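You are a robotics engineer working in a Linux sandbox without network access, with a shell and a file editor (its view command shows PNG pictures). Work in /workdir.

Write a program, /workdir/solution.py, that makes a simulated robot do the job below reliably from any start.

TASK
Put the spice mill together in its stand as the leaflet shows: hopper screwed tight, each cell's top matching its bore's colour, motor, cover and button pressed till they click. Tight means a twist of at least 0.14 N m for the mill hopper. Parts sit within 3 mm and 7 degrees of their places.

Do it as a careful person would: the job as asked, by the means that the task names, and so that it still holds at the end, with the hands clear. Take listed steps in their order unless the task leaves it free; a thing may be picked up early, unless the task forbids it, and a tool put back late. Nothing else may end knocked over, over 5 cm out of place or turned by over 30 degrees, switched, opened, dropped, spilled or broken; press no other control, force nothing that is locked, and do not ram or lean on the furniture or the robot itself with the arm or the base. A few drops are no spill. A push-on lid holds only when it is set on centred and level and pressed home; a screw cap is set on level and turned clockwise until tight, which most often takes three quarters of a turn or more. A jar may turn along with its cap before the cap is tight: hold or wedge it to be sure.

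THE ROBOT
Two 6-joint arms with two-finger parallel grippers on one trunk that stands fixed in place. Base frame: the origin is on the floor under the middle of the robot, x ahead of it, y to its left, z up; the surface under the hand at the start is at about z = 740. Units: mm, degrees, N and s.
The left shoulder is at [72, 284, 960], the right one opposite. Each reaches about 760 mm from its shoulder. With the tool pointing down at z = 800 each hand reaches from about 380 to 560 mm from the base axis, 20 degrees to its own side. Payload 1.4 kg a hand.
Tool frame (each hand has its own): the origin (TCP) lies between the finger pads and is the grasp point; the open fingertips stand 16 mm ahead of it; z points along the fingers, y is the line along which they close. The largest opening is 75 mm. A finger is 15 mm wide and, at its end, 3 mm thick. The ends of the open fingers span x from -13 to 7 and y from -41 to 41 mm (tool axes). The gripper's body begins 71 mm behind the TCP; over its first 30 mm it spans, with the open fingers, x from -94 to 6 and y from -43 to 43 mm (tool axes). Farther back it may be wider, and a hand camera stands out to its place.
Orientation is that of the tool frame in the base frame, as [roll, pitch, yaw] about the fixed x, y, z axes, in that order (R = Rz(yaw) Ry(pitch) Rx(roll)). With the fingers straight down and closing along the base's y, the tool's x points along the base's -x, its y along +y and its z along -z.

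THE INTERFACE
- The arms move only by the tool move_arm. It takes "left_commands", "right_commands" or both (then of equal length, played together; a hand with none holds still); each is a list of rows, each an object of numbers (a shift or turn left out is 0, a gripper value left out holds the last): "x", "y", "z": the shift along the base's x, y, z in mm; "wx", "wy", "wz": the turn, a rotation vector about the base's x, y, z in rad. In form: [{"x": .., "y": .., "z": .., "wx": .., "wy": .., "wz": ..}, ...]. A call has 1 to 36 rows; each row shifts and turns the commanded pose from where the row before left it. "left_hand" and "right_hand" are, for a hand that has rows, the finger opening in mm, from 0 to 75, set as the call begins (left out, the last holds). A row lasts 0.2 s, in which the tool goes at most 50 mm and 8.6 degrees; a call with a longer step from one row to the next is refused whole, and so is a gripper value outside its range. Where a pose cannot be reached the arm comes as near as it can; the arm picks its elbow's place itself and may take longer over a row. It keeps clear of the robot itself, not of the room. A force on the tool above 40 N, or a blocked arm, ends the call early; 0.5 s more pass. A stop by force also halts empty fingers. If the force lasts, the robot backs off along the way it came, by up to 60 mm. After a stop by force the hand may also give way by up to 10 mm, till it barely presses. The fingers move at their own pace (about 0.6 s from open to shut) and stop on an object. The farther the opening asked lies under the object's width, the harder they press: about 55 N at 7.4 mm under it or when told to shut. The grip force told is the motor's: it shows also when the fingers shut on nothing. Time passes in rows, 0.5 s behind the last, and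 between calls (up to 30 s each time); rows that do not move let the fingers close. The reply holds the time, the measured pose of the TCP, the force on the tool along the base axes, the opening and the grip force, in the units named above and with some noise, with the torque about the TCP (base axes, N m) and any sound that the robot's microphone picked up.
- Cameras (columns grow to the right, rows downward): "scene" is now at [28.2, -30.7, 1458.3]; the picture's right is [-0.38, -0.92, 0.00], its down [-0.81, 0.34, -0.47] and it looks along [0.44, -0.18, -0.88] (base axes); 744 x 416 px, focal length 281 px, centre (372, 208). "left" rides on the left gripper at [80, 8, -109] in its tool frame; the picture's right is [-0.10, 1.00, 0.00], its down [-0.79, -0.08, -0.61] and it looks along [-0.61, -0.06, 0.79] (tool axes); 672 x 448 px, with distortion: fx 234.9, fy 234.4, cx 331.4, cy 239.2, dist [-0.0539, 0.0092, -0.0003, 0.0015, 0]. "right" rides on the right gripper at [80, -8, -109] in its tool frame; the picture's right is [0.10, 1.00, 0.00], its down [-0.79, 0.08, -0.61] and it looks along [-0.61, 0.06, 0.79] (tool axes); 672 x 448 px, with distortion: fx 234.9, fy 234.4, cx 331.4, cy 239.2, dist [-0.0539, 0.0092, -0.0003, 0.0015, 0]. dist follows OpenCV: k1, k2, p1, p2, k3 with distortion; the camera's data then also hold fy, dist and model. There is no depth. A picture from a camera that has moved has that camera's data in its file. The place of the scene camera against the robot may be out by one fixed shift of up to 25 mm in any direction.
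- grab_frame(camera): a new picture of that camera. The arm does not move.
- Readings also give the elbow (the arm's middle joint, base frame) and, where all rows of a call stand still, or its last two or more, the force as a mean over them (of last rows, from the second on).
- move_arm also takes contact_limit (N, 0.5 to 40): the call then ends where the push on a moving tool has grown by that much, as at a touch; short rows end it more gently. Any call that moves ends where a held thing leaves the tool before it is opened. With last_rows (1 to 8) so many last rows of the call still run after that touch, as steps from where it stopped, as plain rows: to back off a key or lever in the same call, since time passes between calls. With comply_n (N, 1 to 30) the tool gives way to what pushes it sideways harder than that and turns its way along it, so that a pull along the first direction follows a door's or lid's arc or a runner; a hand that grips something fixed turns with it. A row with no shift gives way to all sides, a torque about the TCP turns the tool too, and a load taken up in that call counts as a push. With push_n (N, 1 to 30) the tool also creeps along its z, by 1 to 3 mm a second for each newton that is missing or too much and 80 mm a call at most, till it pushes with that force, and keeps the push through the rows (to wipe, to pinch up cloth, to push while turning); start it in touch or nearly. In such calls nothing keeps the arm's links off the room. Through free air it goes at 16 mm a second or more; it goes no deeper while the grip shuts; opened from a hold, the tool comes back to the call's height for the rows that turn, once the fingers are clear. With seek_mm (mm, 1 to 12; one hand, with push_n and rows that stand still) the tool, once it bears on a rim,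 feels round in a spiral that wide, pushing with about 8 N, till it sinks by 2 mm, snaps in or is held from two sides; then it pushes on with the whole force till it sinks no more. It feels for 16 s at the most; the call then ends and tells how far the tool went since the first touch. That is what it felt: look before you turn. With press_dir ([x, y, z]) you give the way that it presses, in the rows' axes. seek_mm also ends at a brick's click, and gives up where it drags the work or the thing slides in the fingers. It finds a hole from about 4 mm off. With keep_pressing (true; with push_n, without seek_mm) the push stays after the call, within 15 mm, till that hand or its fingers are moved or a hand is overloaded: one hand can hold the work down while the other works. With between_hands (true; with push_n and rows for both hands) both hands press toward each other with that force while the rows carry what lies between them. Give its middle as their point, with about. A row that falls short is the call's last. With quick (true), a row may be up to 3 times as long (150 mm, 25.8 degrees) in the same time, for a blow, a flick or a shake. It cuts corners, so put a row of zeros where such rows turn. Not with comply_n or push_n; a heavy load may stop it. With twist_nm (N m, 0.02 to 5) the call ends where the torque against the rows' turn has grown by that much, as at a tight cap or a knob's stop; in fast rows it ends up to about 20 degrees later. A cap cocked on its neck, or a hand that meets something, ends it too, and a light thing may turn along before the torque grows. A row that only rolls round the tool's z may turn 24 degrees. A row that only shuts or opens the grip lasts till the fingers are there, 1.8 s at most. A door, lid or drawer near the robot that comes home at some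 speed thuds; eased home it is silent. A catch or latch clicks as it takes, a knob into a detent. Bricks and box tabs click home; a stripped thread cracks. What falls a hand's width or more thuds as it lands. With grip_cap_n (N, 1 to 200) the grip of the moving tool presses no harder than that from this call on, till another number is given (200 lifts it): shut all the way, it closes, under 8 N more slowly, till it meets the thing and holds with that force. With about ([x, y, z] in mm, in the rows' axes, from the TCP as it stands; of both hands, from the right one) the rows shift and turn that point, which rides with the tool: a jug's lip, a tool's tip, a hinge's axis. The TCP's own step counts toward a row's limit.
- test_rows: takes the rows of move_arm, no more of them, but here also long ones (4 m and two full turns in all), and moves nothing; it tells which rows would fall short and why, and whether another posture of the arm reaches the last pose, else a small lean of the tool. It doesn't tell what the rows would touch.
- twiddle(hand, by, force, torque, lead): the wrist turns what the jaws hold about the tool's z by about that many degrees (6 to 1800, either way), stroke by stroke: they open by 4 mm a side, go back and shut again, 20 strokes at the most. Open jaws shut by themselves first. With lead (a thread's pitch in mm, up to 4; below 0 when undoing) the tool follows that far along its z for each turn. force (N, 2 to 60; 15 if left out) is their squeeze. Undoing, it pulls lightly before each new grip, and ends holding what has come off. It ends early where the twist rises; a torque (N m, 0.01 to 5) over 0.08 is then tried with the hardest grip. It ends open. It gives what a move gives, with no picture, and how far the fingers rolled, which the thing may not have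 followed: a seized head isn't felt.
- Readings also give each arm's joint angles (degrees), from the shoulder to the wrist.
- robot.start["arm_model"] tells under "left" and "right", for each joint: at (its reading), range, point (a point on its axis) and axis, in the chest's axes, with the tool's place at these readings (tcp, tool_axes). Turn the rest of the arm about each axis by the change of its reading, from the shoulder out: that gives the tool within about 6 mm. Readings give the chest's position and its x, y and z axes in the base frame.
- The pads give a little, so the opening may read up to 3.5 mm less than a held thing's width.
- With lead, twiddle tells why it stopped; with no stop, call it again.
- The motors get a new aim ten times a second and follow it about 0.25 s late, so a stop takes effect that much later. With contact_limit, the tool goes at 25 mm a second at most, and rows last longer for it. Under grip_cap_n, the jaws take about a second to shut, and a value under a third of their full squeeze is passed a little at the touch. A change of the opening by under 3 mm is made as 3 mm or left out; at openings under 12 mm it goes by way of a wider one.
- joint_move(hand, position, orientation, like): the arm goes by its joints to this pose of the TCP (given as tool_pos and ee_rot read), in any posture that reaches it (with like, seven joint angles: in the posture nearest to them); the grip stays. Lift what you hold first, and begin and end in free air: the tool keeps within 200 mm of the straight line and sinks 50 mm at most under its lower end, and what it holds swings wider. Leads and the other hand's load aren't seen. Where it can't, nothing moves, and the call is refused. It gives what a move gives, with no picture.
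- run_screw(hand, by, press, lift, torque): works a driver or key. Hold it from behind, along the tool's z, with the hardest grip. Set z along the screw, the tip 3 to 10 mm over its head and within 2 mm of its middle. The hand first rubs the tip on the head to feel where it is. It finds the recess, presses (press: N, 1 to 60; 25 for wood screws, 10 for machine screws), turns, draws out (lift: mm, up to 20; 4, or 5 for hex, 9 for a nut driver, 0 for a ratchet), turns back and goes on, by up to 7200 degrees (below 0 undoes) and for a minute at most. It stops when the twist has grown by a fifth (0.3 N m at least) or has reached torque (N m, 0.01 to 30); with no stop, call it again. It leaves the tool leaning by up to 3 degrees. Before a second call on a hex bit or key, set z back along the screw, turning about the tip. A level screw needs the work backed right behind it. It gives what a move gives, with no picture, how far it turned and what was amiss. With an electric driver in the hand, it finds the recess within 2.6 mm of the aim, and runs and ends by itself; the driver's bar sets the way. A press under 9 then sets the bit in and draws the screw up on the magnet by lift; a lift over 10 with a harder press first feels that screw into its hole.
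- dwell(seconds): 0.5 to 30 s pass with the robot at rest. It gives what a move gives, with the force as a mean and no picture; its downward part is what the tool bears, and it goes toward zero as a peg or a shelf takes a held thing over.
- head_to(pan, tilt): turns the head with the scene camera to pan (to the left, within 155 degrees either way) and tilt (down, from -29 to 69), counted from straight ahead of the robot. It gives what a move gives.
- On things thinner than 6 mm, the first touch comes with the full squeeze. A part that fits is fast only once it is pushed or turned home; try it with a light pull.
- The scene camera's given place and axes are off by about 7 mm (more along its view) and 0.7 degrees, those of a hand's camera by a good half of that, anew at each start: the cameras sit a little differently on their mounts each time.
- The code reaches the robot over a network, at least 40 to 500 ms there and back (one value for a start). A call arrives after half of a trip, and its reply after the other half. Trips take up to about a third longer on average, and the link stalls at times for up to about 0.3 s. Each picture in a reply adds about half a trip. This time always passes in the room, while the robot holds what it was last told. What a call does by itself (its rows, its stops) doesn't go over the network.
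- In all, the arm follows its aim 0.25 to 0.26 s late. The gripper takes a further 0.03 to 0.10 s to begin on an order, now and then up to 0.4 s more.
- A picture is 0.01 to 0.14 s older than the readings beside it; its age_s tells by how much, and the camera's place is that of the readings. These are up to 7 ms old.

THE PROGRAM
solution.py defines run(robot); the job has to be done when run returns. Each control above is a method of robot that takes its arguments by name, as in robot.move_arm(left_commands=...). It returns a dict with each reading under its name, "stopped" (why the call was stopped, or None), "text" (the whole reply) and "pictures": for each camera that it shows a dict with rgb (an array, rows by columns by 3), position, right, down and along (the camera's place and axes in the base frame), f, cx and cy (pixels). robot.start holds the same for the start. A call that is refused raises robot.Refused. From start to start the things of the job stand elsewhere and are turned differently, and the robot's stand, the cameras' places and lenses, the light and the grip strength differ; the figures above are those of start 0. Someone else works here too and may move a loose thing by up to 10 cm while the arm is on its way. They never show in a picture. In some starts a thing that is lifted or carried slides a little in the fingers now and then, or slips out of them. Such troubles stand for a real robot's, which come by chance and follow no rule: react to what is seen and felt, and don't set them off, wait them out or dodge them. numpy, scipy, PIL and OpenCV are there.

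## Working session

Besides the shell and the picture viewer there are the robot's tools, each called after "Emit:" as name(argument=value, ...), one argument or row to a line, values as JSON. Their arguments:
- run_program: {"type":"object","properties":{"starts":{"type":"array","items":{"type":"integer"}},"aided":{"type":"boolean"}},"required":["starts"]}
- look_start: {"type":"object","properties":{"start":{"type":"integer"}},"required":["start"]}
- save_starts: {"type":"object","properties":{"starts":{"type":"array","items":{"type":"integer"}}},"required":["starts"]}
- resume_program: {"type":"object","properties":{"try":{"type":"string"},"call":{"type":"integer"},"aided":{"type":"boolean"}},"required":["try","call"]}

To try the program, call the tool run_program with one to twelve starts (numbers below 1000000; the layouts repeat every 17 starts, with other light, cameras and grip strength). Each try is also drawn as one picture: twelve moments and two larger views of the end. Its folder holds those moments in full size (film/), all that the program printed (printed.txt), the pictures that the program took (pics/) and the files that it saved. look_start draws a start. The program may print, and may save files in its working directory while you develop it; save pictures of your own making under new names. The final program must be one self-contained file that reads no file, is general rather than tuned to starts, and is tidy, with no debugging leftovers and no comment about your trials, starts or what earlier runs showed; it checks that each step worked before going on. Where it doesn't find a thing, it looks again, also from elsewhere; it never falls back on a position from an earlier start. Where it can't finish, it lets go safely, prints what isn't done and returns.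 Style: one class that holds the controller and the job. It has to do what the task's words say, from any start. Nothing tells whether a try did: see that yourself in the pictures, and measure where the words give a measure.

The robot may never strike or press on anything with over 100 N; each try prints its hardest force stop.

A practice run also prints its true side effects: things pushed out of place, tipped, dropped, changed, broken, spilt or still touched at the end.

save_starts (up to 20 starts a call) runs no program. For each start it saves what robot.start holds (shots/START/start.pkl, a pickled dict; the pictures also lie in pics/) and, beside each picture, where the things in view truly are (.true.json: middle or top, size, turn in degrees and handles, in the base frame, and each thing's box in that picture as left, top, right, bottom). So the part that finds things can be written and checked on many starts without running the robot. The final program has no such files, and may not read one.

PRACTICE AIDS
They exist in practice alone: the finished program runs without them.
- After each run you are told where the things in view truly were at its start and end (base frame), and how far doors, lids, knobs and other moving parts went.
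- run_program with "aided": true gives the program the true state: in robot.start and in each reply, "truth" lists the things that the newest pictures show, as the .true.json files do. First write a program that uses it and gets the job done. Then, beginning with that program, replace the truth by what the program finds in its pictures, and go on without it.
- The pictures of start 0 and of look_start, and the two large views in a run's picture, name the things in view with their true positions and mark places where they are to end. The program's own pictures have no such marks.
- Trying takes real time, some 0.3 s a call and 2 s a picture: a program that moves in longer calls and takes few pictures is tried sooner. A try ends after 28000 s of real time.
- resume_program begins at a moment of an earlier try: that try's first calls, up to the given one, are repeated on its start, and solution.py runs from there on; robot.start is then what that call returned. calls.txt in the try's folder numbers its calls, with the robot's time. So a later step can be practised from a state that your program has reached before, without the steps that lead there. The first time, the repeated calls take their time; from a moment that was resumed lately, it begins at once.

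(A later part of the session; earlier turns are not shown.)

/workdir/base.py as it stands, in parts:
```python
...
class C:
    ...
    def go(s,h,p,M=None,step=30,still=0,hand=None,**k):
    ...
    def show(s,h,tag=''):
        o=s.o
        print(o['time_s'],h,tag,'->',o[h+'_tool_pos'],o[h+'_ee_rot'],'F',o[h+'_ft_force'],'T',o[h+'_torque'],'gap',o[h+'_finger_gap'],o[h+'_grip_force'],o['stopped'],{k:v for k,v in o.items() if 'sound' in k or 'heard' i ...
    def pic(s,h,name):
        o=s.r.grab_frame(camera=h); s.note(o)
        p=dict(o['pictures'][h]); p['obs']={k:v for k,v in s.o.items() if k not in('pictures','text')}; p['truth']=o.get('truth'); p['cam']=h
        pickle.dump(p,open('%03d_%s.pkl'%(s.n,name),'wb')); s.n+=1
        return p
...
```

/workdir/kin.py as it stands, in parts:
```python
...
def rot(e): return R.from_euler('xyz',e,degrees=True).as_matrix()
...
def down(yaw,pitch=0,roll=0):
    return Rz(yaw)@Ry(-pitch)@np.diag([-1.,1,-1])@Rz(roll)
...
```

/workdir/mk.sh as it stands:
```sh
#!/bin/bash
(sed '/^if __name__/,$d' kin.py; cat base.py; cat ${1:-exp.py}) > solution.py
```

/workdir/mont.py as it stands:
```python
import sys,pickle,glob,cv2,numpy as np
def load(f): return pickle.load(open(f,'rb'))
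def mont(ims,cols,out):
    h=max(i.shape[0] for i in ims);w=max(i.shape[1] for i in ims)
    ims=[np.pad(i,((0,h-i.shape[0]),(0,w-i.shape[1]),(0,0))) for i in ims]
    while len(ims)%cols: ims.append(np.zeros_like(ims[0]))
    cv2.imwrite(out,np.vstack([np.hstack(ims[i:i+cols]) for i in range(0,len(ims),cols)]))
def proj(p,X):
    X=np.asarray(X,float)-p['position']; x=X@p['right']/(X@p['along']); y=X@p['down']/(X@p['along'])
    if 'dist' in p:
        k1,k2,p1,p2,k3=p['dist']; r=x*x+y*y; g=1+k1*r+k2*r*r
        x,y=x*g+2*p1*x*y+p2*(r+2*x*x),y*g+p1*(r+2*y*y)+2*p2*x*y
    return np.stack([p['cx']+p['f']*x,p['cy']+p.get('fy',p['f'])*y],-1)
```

View /workdir/tmp/a.png

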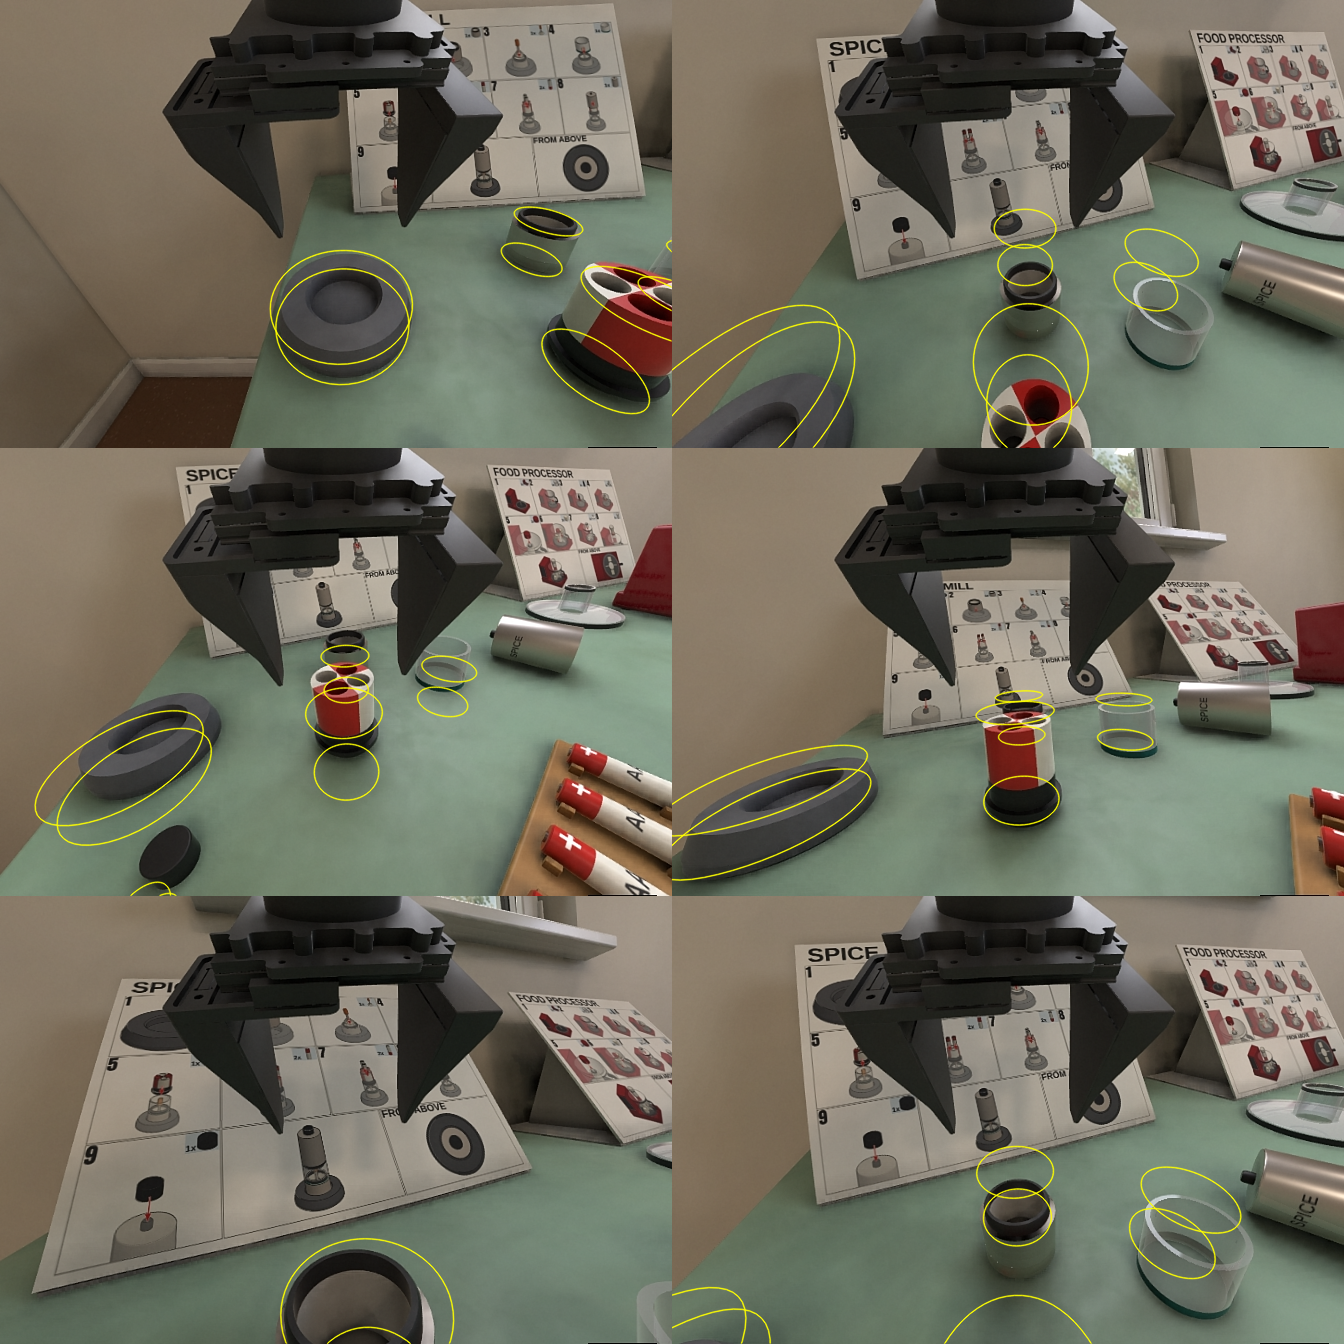

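```bash
cd /workdir; python3 - <<'E'
from mont import *
from kin import *
np.set_printoptions(precision=1,suppress=True,linewidth=200)
fs=sorted(glob.glob('runs/004_start4/*.pkl'))
for f in fs[1:]:
    p=load(f); o=p['obs']; M=rot(o['left_ee_rot']); t=np.array(o['left_tool_pos'])
    Rc=np.c_[p['right'],p['down'],p['along']]
    print(f[16:],M.T@(p['position']-t),R.from_matrix(M.T@Rc).as_euler('xyz',degrees=True),o['left_joint angles'])
for s in range(17):
    st=load(f'shots/{s}/start.pkl')
    out=[]
    for h in ('left','right'):
        p=st['pictures'][h]; M=rot(st[h+'_ee_rot']); t=np.array(st[h+'_tool_pos']);Rc=np.c_[p['right'],p['down'],p['along']]
        out+=[M.T@(p['position']-t),R.from_matrix(M.T@Rc).as_euler('xyz',degrees=True)]
    print(s,*out)
E
```

```text
001_mill_stand.pkl [  79.9    7.  -108.9] [-37.9   0.1  95.6] [-4.2, 71.0, 0.0, 29.1, 51.7, 89.8, -0.2]
002_mill_stand.pkl [  80.6    7.2 -109.3] [-37.7   0.1  95.6] [-4.2, 50.1, 0.0, 68.3, 36.8, 89.8, 0.2]
003_mill_stand.pkl [  80.5    7.  -109.5] [-37.7   0.   95.6] [-4.3, 34.2, 0.0, 108.4, -12.1, 89.8, 0.0]
004_mill_button.pkl [  80.5    6.8 -109.2] [-37.7   0.1  95.5] [-0.2, 46.7, 0.0, 72.3, 40.6, 90.1, 0.1]
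005_mill_button.pkl [  80.4    7.  -109.3] [-37.7   0.   95.6] [-0.2, 28.8, 0.0, 104.0, 22.7, 90.1, 0.0]
006_mill_button.pkl [  80.7    6.7 -109.6] [-37.7  -0.   95.6] [-0.2, 17.5, 0.0, 135.7, -22.8, 89.9, -0.1]
007_grinding_cone.pkl [  80.7    6.9 -109.2] [-37.7   0.1  95.6] [-5.0, 34.4, 0.0, 93.8, 31.7, 89.8, -0.1]
008_grinding_cone.pkl [  80.4    6.7 -109.2] [-37.7   0.1  95.6] [-4.9, 17.9, 0.0, 120.6, 16.9, 89.9, -0.1]
009_grinding_cone.pkl [  80.5    6.6 -109.4] [-37.7   0.1  95.6] [-4.9, 7.1, 0.0, 149.9, -26.7, 89.8, 0.1]
010_motor_unit.pkl [  79.9    6.7 -109.8] [-37.7   0.1  95.5] [13.2, 74.0, 0.0, 21.5, 66.3, 90.3, 0.3]
011_motor_unit.pkl [  82.2    6.8 -108.5] [-37.   -0.   95.6] [13.1, 41.1, 0.0, 82.9, 29.8, 90.0, 0.0]
012_motor_unit.pkl [  80.8    7.1 -109.1] [-37.7   0.1  95.6] [13.2, 28.0, 0.0, 118.9, -16.5, 89.9, 0.1]
013_mill_foot.pkl [  82.2    6.8 -109. ] [-37.4   0.   95.6] [14.4, 71.9, 0.0, 34.3, 26.4, 90.0, 0.0]
014_mill_foot.pkl [  77.7    7.  -109.3] [-38.6   0.1  95.6] [14.3, 76.2, 0.0, 18.9, 58.4, 90.0, -0.1]
015_mill_foot.pkl [  81.     6.7 -109.8] [-37.4   0.   95.6] [14.4, 46.4, 0.0, 86.1, -3.1, 89.9, 0.0]
016_mill_hopper.pkl [  80.2    6.8 -109. ] [-37.7  -0.   95.6] [24.3, 67.9, 0.0, 39.4, 31.1, 90.0, 0.0]
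017_mill_hopper.pkl [  79.6    7.2 -109.3] [-37.7   0.   95.5] [24.2, 64.3, 0.0, 41.5, 49.3, 89.8, -0.2]
018_mill_hopper.pkl [  80.1    6.7 -109. ] [-37.6   0.1  95.6] [24.4, 41.9, 0.0, 95.2, -6.7, 89.8, 0.0]
019_mill_cover.pkl [  80.6    7.1 -109. ] [-37.6   0.1  95.6] [34.1, 72.9, 0.0, 35.7, 18.1, 89.8, 0.2]
020_mill_cover.pkl [  79.8    6.9 -109.3] [-37.7   0.1  95.5] [34.1, 69.6, 0.0, 33.8, 42.6, 89.8, -0.2]
021_mill_cover.pkl [  80.4    6.9 -108.7] [-37.6  -0.   95.6] [34.2, 50.8, 0.0, 78.4, 1.4, 89.8, 0.0]
022_battery_cell1.pkl [  79.8    6.6 -109.2] [-37.6   0.   95.6] [28.6, 39.8, 0.0, 85.2, 34.9, 89.8, 0.0]
023_battery_cell1.pkl [  80.1    7.3 -109.2] [-37.7   0.   95.6] [28.7, 22.9, 0.0, 113.9, 18.6, 89.8, 0.1]
024_battery_cell1.pkl [  79.9    7.2 -109. ] [-37.6  -0.   95.6] [28.3, 11.7, 0.0, 143.9, -25.2, 89.6, 0.2]
025_leaf.pkl [  81.8    6.9 -109.5] [-37.3   0.1  95.6] [1.9, 66.4, 0.0, 35.9, 27.5, 90.6, 0.3]
026_leaf.pkl [  80.4    7.  -109.4] [-37.7  -0.   95.6] [2.0, 62.3, 0.0, 53.9, 19.5, 90.6, 0.6]
027_leaf.pkl [  80.7    7.1 -109.1] [-37.7   0.   95.6] [9.2, 71.6, 0.0, 26.1, 32.4, 93.4, 3.2]
028_leaf.pkl [  80.1    6.9 -109.4] [-37.7   0.1  95.6] [9.5, 64.4, 0.0, 49.3, 21.3, 93.4, 3.4]
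029_leaf.pkl [  80.4    6.7 -109.4] [-37.7   0.1  95.6] [16.5, 69.8, 0.0, 33.6, 21.0, 97.1, 5.0]
030_leaf.pkl [  82.3    7.1 -108.8] [-37.4   0.1  95.6] [16.8, 76.3, 0.0, 25.1, 34.1, 96.4, 6.2]
031_leaf.pkl [  83.3    7.1 -109.3] [-37.3   0.   95.7] [23.3, 77.3, 0.0, 22.8, 18.5, 100.5, 6.4]
032_leaf.pkl [  81.     7.  -109.5] [-37.6   0.   95.7] [24.1, 73.1, 0.0, 36.9, 16.1, 100.6, 7.5]
0 [  80.2    9.  -109.2] [-37.8  -0.1  95.6] [  79.8   -7.  -108.2] [-37.8  -0.1  84.4]
1 [  81.3    7.8 -109.1] [-37.9   0.1  95.6] [  81.2   -7.8 -108.2] [-37.9   0.   84.4]
2 [  79.3    7.9 -109.1] [-37.7   0.   95.6] [  79.4   -7.8 -108.6] [-37.7  -0.   84.4]
3 [  79.9    6.9 -109. ] [-37.8   0.   95.5] [  80.    -8.3 -108.6] [-37.8  -0.   84.4]
4 [  80.3    7.3 -109.2] [-37.7   0.   95.5] [  80.3   -8.5 -108.5] [-37.7   0.1  84.4]
5 [  81.1    7.8 -109.1] [-37.7  -0.   95.6] [  80.7   -7.8 -108.8] [-37.6   0.   84.4]
6 [  80.7    9.1 -108.8] [-37.7  -0.   95.7] [  80.5   -6.9 -108.3] [-37.7  -0.   84.4]
7 [  79.4    7.3 -109.2] [-37.8  -0.   95.7] [  79.6   -8.7 -108.3] [-37.8  -0.   84.4]
8 [  80.1    6.7 -109. ] [-37.6   0.1  95.6] [  79.9   -8.7 -108.4] [-37.6   0.   84.4]
9 [  80.9    8.6 -109. ] [-37.7   0.1  95.6] [  80.8   -6.8 -108.2] [-37.8  -0.   84.4]
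10 [  81.     8.  -109.1] [-37.6   0.1  95.6] [  81.    -7.6 -108.7] [-37.7   0.1  84.4]
11 [  79.5    7.4 -109.3] [-37.8  -0.   95.6] [  79.2   -7.9 -108.7] [-37.7  -0.1  84.4]
12 [  80.6    8.9 -109. ] [-37.7   0.   95.5] [  80.8   -7.1 -108.5] [-37.7   0.1  84.2]
13 [  80.5    6.7 -109.3] [-37.8   0.   95.6] [  80.3   -8.8 -108.5] [-37.8  -0.   84.4]
14 [  79.6    8.7 -109. ] [-37.8  -0.   95.7] [  79.5   -7.1 -108.4] [-37.8  -0.   84.5]
15 [  79.3    8.4 -109.1] [-37.8  -0.1  95.6] [  79.3   -7.5 -108.3] [-37.8  -0.   84.5]
16 [  79.2    7.9 -109.3] [-38.   -0.   95.5] [  79.1   -8.1 -108.6] [-37.9   0.   84.3]
```

```bash
cd /workdir; cat > exp.py <<'E'
def run(robot):
    c=C(robot); h='left'
    b=-13.4
    c.go(h,[418,330,832],down(5,50))
    for q,pitch in [([608.1,169.8,832],20),([540,186,832],25),([500,196,832],25),([540,186,832],25),([540,186,900],25),([540,186,832],25)]:
        c.go(h,q,down(b,pitch),still=1)
        c.pic(h,'a'); c.pic(h,'b'); c.o=robot.dwell(seconds=2); c.show(h); c.pic(h,'c')
E
./mk.sh
```

```text
(no output)
```

Emit:
run_program(
  starts=[4],
  aided=true,
)

```text
start 4: the program ran to its end; ended at 37 s after 31 calls; force stops 0; side effects: none; picture: runs/005_start4/film.png
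truly, at the start (base frame, mm): mill stand middle [588.0, 339.0, 751.0], turned 92.0 degrees; mill foot middle [640.0, 151.0, 762.0], turned -152.0 degrees; grinding cone middle [428.0, 331.0, 773.0], turned -102.0 degrees; battery cell middle [393.0, 142.0, 755.0], turned -66.0 degrees; battery cell middle [407.0, 111.0, 755.0], turned -66.0 degrees; battery cell middle [421.0, 80.0, 755.0], turned -66.0 degrees; battery cell middle [436.0, 49.0, 755.0], turned -66.0 degrees; mill hopper middle [582.0, 64.0, 760.0], turned 133.0 degrees; motor unit middle [540.0, 186.0, 769.0], turned 100.0 degrees; mill cover middle [571.0, -49.0, 765.0], turned -151.0 degrees; mill button middle [488.0, 301.0, 747.0], turned 110.0 degrees; drive spindle middle [450.0, -383.0, 777.0], turned -90.0 degrees; paddle knob middle [450.0, -450.0, 748.0], turned 180.0 degrees; whipping paddle middle [480.0, -285.0, 769.0], turned -75.0 degrees; food pusher middle [450.0, -519.0, 767.0], turned -90.0 degrees; processor base middle [575.0, -471.0, 807.0], turned -90.0 degrees
truly, at the end (base frame, mm): mill stand middle [588.0, 339.0, 751.0], turned 92.0 degrees; mill foot middle [640.0, 151.0, 762.0], turned -152.0 degrees; grinding cone middle [428.0, 331.0, 773.0], turned -102.0 degrees; battery cell middle [393.0, 142.0, 755.0], turned -66.0 degrees; battery cell middle [407.0, 111.0, 755.0], turned -66.0 degrees; battery cell middle [421.0, 80.0, 755.0], turned -66.0 degrees; battery cell middle [436.0, 49.0, 755.0], turned -66.0 degrees; mill hopper middle [582.0, 64.0, 760.0], turned 133.0 degrees; motor unit middle [540.0, 186.0, 769.0], turned 100.0 degrees; mill cover middle [571.0, -49.0, 765.0], turned -151.0 degrees; mill button middle [488.0, 301.0, 747.0], turned 110.0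 degrees; cell rest middle [414.0, 95.0, 747.0], turned -66.0 degrees; drive spindle middle [450.0, -383.0, 777.0], turned -90.0 degrees; paddle knob middle [450.0, -450.0, 748.0], turned 180.0 degrees; whipping paddle middle [480.0, -285.0, 769.0], turned -75.0 degrees; food pusher middle [450.0, -519.0, 767.0], turned -90.0 degrees
2.3 left cmd [418. 330. 832.] [-180.   50. -175.] -> [418.5, 329.0, 832.4] [179.7, 49.9, -175.4] F [0.6, -0.1, 0.7] T [0.01, 0.05, -0.01] gap 74.9 0.0 None {}
5.1 left cmd [608.1 169.8 832. ] [180.   20.  166.6] -> [600.2, 171.6, 827.3] [179.8, 18.5, 166.8] F [3.6, -1.0, -0.5] T [0.01, 0.04, 0.02] gap 74.9 0.0 None {}
8.6 left  -> [603.5, 170.8, 831.0] [179.8, 19.5, 166.8] F [1.7, -1.0, 0.6] T [0.02, 0.02, 0.01] gap 74.9 0.1 None {}
10.6 left cmd [540. 186. 832.] [180.   25.  166.6] -> [538.8, 186.2, 828.6] [179.9, 24.7, 166.6] F [0.0, -0.6, 0.0] T [0.02, -0.04, 0.01] gap 74.9 0.0 None {}
14.2 left  -> [540.2, 186.0, 830.8] [179.9, 25.0, 166.6] F [0.1, -0.2, -1.2] T [-0.03, -0.02, -0.04] gap 74.9 0.1 None {}
16.0 left cmd [500. 196. 832.] [180.   25.  166.6] -> [499.4, 196.2, 830.1] [179.9, 24.6, 166.6] F [0.8, -0.1, -0.2] T [0.0, -0.01, 0.0] gap 74.9 0.1 None {}
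19.6 left  -> [499.3, 196.2, 830.1] [179.9, 24.6, 166.6] F [0.3, 0.1, -0.3] T [-0.04, 0.02, -0.01] gap 74.9 0.0 None {}
21.4 left cmd [540. 186. 832.] [180.   25.  166.6] -> [540.8, 186.4, 833.6] [179.9, 25.2, 166.7] F [-0.7, -0.1, 0.3] T [0.01, 0.01, 0.04] gap 74.9 0.1 None {}
25.0 left  -> [540.9, 186.3, 833.6] [179.9, 25.2, 166.7] F [-1.0, 1.0, 1.0] T [0.04, -0.03, 0.04] gap 74.9 0.1 None {}
27.0 left cmd [540. 186. 900.] [180.   25.  166.6] -> [541.4, 187.4, 899.4] [179.9, 24.9, 166.8] F [1.4, 0.3, 0.1] T [0.02, 0.03, 0.02] gap 74.9 0.0 None {}
30.6 left  -> [541.3, 187.3, 899.5] [179.9, 24.9, 166.8] F [1.2, -1.0, -0.2] T [0.04, -0.01, 0.02] gap 74.9 0.2 None {}
32.5 left cmd [540. 186. 832.] [180.   25.  166.6] -> [541.2, 185.9, 835.1] [179.9, 24.9, 166.7] F [0.1, 0.2, 1.6] T [0.03, 0.01, 0.0] gap 74.9 0.1 None {}
36.1 left  -> [541.0, 185.9, 834.8] [179.9, 24.9, 166.7] F [0.1, -0.3, 0.4] T [0.01, 0.02, -0.02] gap 74.9 0.1 None {}
```

```bash
cd /workdir; cat >> mont.py <<'E'
def overlay(p):
    im=p['rgb'][:,:,::-1].copy()
    for t in p['truth']:
        for z in t['foot_top_z']:
            a=np.linspace(0,2*np.pi,60); r=t['size'][0]/2
            if t['tilt'] or t['size'][0]!=t['size'][1]: continue
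            X=np.c_[t['centre'][0]+r*np.cos(a),t['centre'][1]+r*np.sin(a),z+0*a]
            if ((X-p['position'])@p['along']).min()<20: continue
            cv2.polylines(im,[(proj(p,X)*16).astype(np.int32)],True,(0,255,255),1,cv2.LINE_AA,4)
    return im[::-1,::-1]
E
python3 - <<'E'
from mont import *
fs=sorted(glob.glob('runs/005_start4/*.pkl'))
mont([overlay(load(f))[150:,60:] for f in fs],3,'tmp/a.png')
E
```

```text
(no output)
```

View /workdir/tmp/a.png

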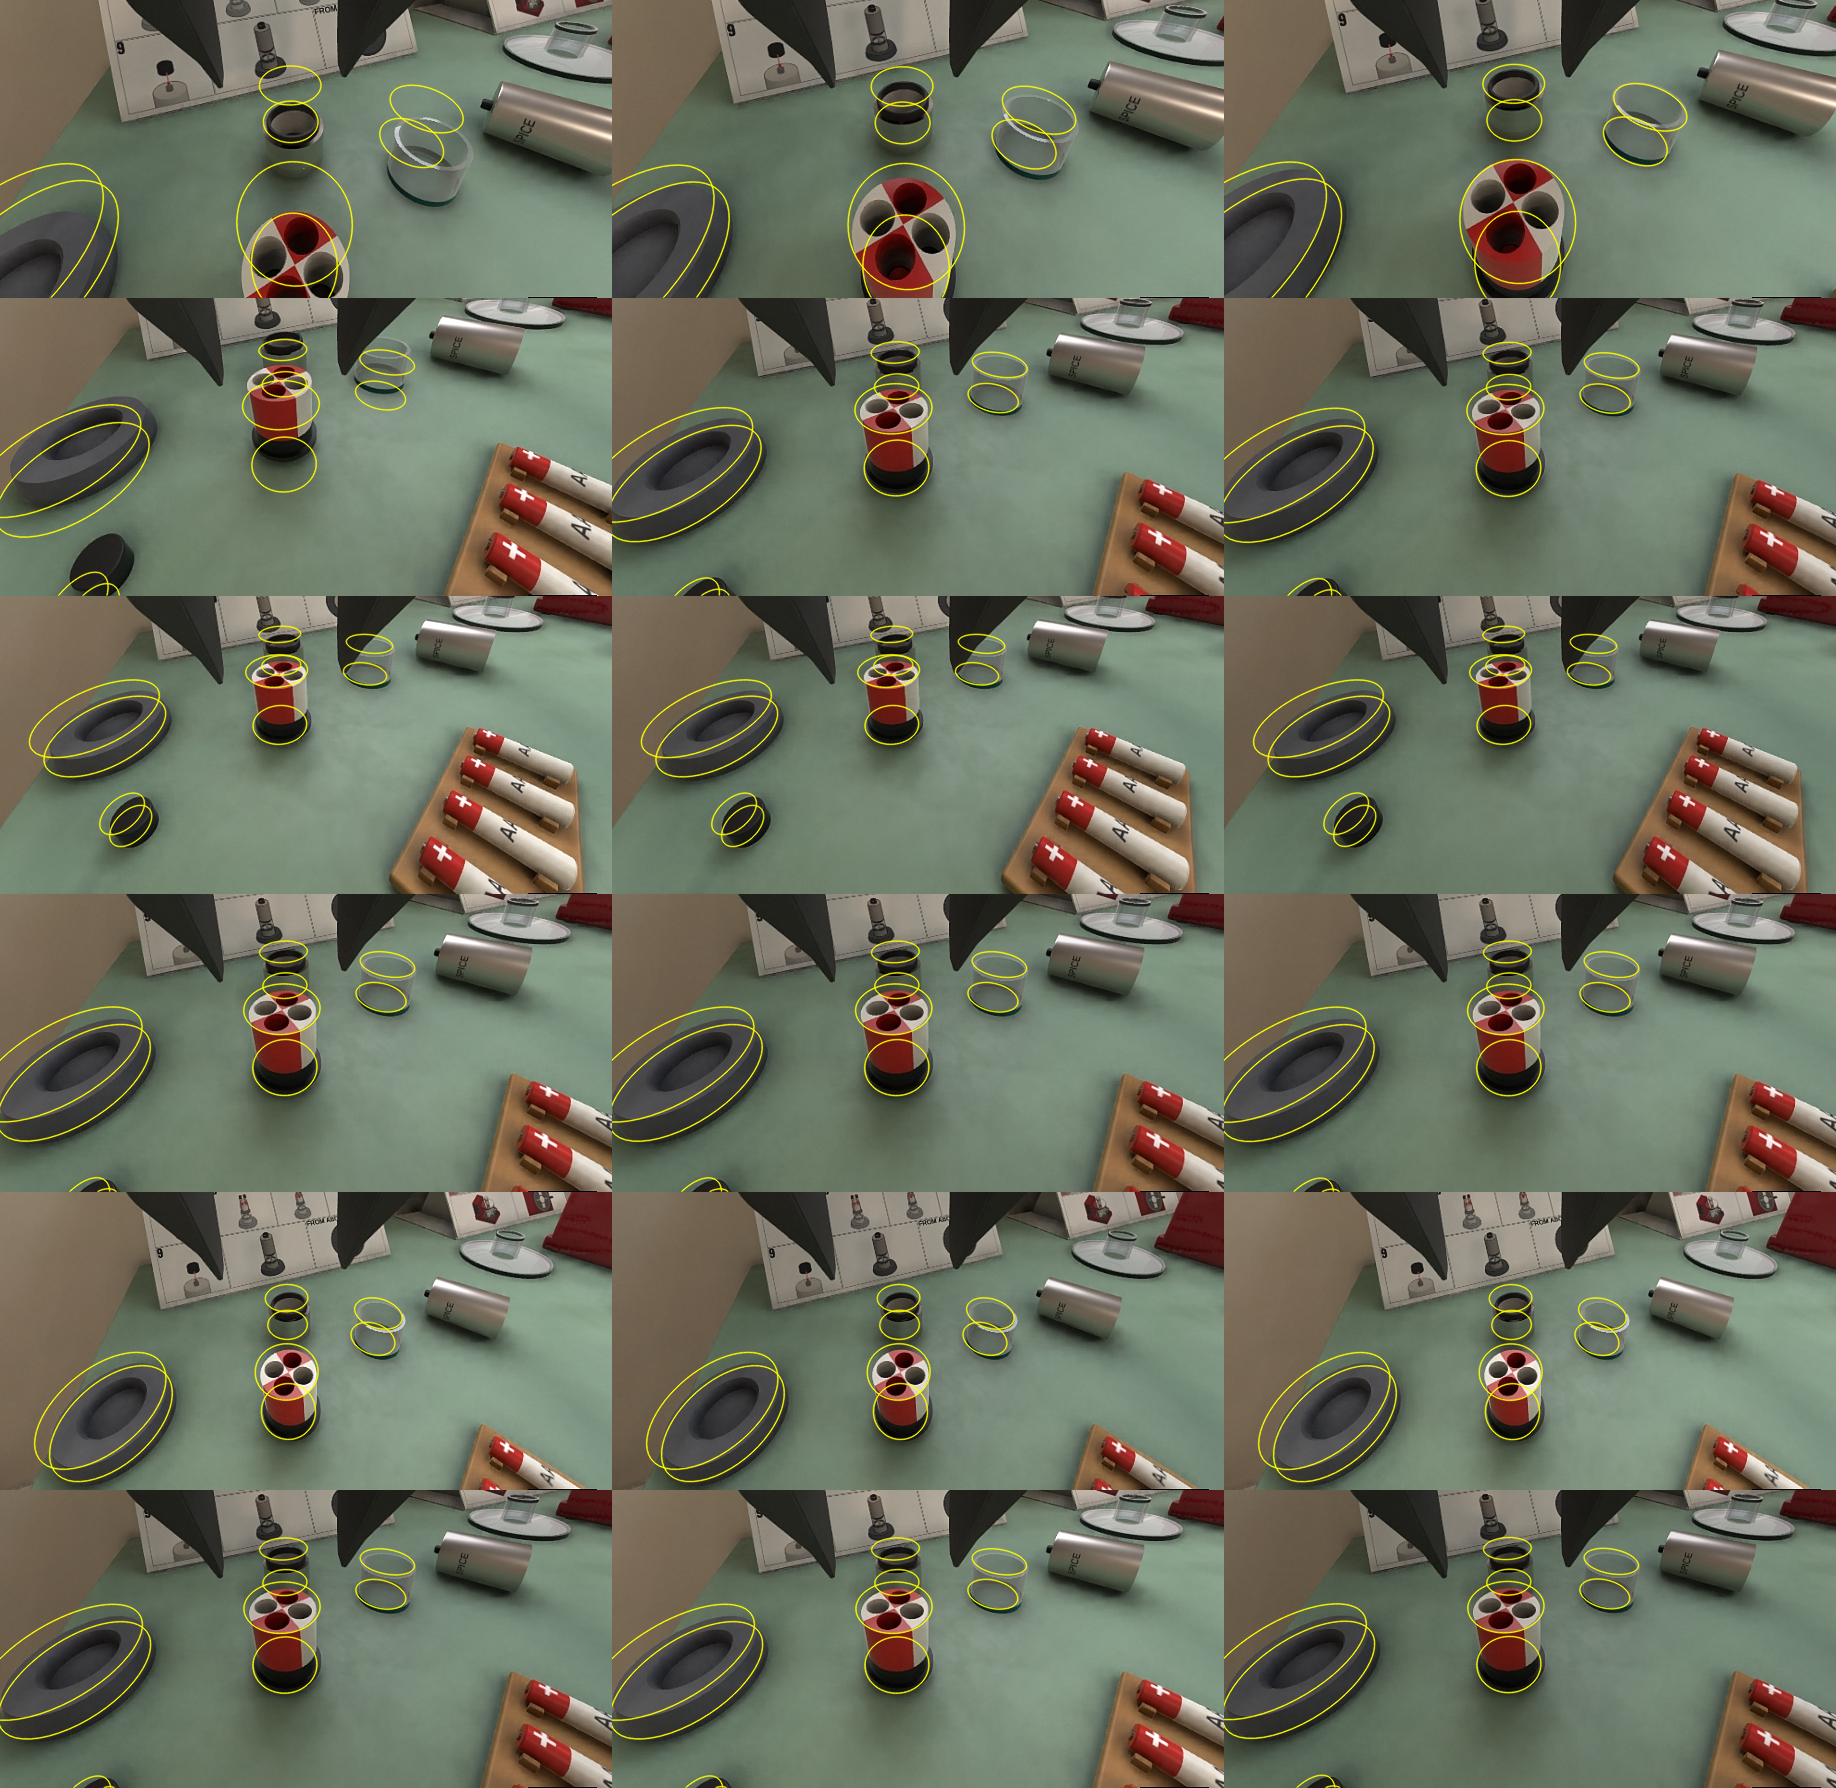

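```bash
cd /workdir; cat > exp.py <<'E'
def run(robot):
    c=C(robot); h='left'
    c.go('right',[250,-300,950],down(0))
    c.pic('scene','scene')
    p=np.array(c.truth['mill stand']['centre'])
    c.go(h,[280,150,830],down(0,0),still=3)
    for g in (75,55,35,15,0):
        q=c.cmd[h][0]
        c.o=robot.move_arm(left_commands=[{'x':0.}]*5,right_commands=[{'x':0.}]*5,left_hand=g,right_hand=g)
        c.pic('left','gap%d'%g); c.pic('right','gap%d'%g)
    M=down(0,0)
    w=p+[0,36,0]
    c.go(h,[w[0],w[1],810],M,still=3,hand=40); c.pic(h,'above')
    c.go(h,[w[0],w[1],766],M,step=8,still=3); c.pic(h,'at')
    c.go(h,[w[0],w[1],766],M,still=6,hand=0); c.pic(h,'shut')
    c.o=robot.dwell(seconds=1); c.show(h)
    c.go(h,[w[0],w[1],810],M,step=8,still=3); c.pic(h,'lifted')
    c.o=robot.dwell(seconds=1); c.show(h)
    c.go(h,[w[0]-30,w[1]-100,810],M,step=15,still=3); c.pic('scene','moved')
    c.go(h,[w[0]-30,w[1]-100,762],M,step=8,still=3); c.pic(h,'down')
    c.go(h,[w[0]-30,w[1]-100,762],M,still=4,hand=40)
    c.go(h,[w[0]-30,w[1]-100,860],M,still=1); c.pic(h,'end')
E
./mk.sh
```

```text
(no output)
```

Emit:
run_program(
  starts=[6],
  aided=true,
)

```text
start 6: the program ran to its end; ended at 38 s after 35 calls; force stops 0; side effects: none; picture: runs/006_start6/film.png
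truly, at the start (base frame, mm): mill stand middle [332.0, 222.0, 751.0], turned -40.0 degrees; mill foot middle [642.0, 315.0, 762.0], turned 17.0 degrees; grinding cone middle [630.0, 104.0, 773.0], turned -98.0 degrees; battery cell middle [410.0, 84.0, 755.0], turned -117.0 degrees; battery cell middle [394.0, 54.0, 755.0], turned -117.0 degrees; battery cell middle [379.0, 24.0, 755.0], turned -117.0 degrees; battery cell middle [364.0, -7.0, 755.0], turned -117.0 degrees; mill hopper middle [610.0, 167.0, 760.0], turned 13.0 degrees; motor unit middle [540.0, -78.0, 769.0], turned 133.0 degrees; mill cover middle [561.0, 11.0, 765.0], turned 58.0 degrees; mill button middle [509.0, -184.0, 747.0], turned 9.0 degrees; cell rest middle [387.0, 39.0, 747.0], turned -117.0 degrees; whipping paddle middle [480.0, -285.0, 769.0], turned -75.0 degrees; drive spindle middle [450.0, -383.0, 777.0], turned -90.0 degrees; paddle knob middle [450.0, -450.0, 748.0], turned 180.0 degrees; processor lid middle [650.0, -265.0, 765.0], turned 180.0 degrees
truly, at the end (base frame, mm): mill stand middle [306.0, 129.0, 751.0], turned -39.0 degrees; mill foot middle [642.0, 315.0, 762.0], turned 17.0 degrees; grinding cone middle [630.0, 104.0, 773.0], turned -98.0 degrees; battery cell middle [410.0, 84.0, 755.0], turned -117.0 degrees; battery cell middle [394.0, 54.0, 755.0], turned -117.0 degrees; battery cell middle [379.0, 24.0, 755.0], turned -117.0 degrees; battery cell middle [364.0, -7.0, 755.0], turned -117.0 degrees; mill hopper middle [610.0, 167.0, 760.0], turned 13.0 degrees; motor unit middle [540.0, -78.0, 769.0], turned 133.0 degrees; mill cover middle [561.0, 11.0, 765.0], turned 58.0 degrees; mill button middle [509.0, -184.0, 747.0], turned 9.0 degrees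; cell rest middle [387.0, 39.0, 747.0], turned -117.0 degrees; drive spindle middle [450.0, -383.0, 777.0], turned -90.0 degrees; whipping paddle middle [480.0, -285.0, 769.0], turned -75.0 degrees; paddle knob middle [450.0, -450.0, 748.0], turned 180.0 degrees; food pusher middle [450.0, -519.0, 767.0], turned -90.0 degrees
2.0 right cmd [ 250. -300.  950.] [180.   0. 180.] -> [247.8, -301.7, 950.7] [-179.9, -0.2, 179.8] F [0.4, 0.0, 0.6] T [-0.01, 0.03, -0.02] gap 75.0 0.0 None {}
4.6 left cmd [280. 150. 830.] [180.   0. 180.] -> [279.9, 148.3, 830.0] [-179.7, -0.1, 179.7] F [-0.4, -0.3, 0.6] T [-0.05, 0.02, -0.01] gap 75.0 0.0 None {}
17.3 left cmd [332. 258. 810.] [180.   0. 180.] -> [330.2, 258.0, 811.1] [179.9, -0.2, -179.5] F [-0.9, -0.1, -0.3] T [0.01, 0.06, 0.01] gap 40.0 0.1 None {}
19.9 left cmd [332. 258. 766.] [180.   0. 180.] -> [332.9, 257.4, 768.1] [179.8, -0.2, -179.9] F [0.2, 0.6, 1.2] T [0.02, -0.04, 0.03] gap 40.0 0.0 None {}
22.3 left cmd [332. 258. 766.] [180.   0. 180.] -> [332.6, 257.1, 768.2] [179.9, -0.2, -179.8] F [0.0, -0.7, 4.7] T [0.15, -0.01, 0.01] gap 22.7 52.8 None {}
24.1 left  -> [332.6, 257.1, 768.2] [179.9, -0.2, -179.8] F [1.1, -1.3, 4.6] T [0.14, -0.04, 0.01] gap 22.7 53.0 None {}
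26.5 left cmd [332. 258. 810.] [180.   0. 180.] -> [334.7, 257.9, 808.1] [179.7, 0.3, -179.8] F [1.3, 0.0, -4.5] T [0.11, 0.01, 0.05] gap 22.2 52.7 None {}
28.3 left  -> [334.9, 257.9, 808.2] [179.7, 0.3, -179.8] F [0.8, 0.1, -5.2] T [0.1, 0.01, 0.02] gap 22.2 53.0 None {}
30.9 left cmd [302. 158. 810.] [180.   0. 180.] -> [304.6, 158.4, 808.4] [179.7, 0.6, 179.8] F [-0.6, 0.4, -3.3] T [0.1, 0.01, -0.01] gap 22.2 52.5 None {}
33.7 left cmd [302. 158. 762.] [180.   0. 180.] -> [303.1, 158.6, 767.4] [179.4, 0.0, 179.9] F [2.2, -1.3, 22.9] T [0.28, -0.24, 0.0] gap 22.2 53.1 None {}
35.7 left cmd [302. 158. 762.] [180.   0. 180.] -> [302.0, 159.2, 763.4] [179.5, 0.0, 179.9] F [0.8, 1.0, 9.0] T [-0.2, -0.07, 0.08] gap 40.0 0.1 None {}
37.3 left cmd [302. 158. 860.] [180.   0. 180.] -> [302.7, 158.0, 857.8] [179.6, 0.2, 179.6] F [0.4, -0.2, -0.6] T [-0.03, 0.01, -0.02] gap 40.3 0.0 None {}
```

```bash
cd /workdir; python3 - <<'E'
from mont import *
fs=sorted(glob.glob('runs/006_start6/*.pkl'))
print(fs)
def g(im): return np.clip(255*(im/255.)**.6,0,255).astype(np.uint8)
mont([g(load(fs[i])['rgb'][:,:,::-1]) for i in (1,2,5,6,9,10,11,12,14)],3,'tmp/a.png')
cv2.imwrite('tmp/b.png',cv2.resize(g(load(fs[1])['rgb'][170:448,130:570,::-1]),None,fx=4,fy=4,interpolation=cv2.INTER_CUBIC))
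E
```

```text
['runs/006_start6/000_scene.pkl', 'runs/006_start6/001_gap75.pkl', 'runs/006_start6/002_gap75.pkl', 'runs/006_start6/003_gap55.pkl', 'runs/006_start6/004_gap55.pkl', 'runs/006_start6/005_gap35.pkl', 'runs/006_start6/006_gap35.pkl', 'runs/006_start6/007_gap15.pkl', 'runs/006_start6/008_gap15.pkl', 'runs/006_start6/009_gap0.pkl', 'runs/006_start6/010_gap0.pkl', 'runs/006_start6/011_above.pkl', 'runs/006_start6/012_at.pkl', 'runs/006_start6/013_shut.pkl', 'runs/006_start6/014_lifted.pkl', 'runs/006_start6/015_moved.pkl', 'runs/006_start6/016_down.pkl', 'runs/006_start6/017_end.pkl']
```

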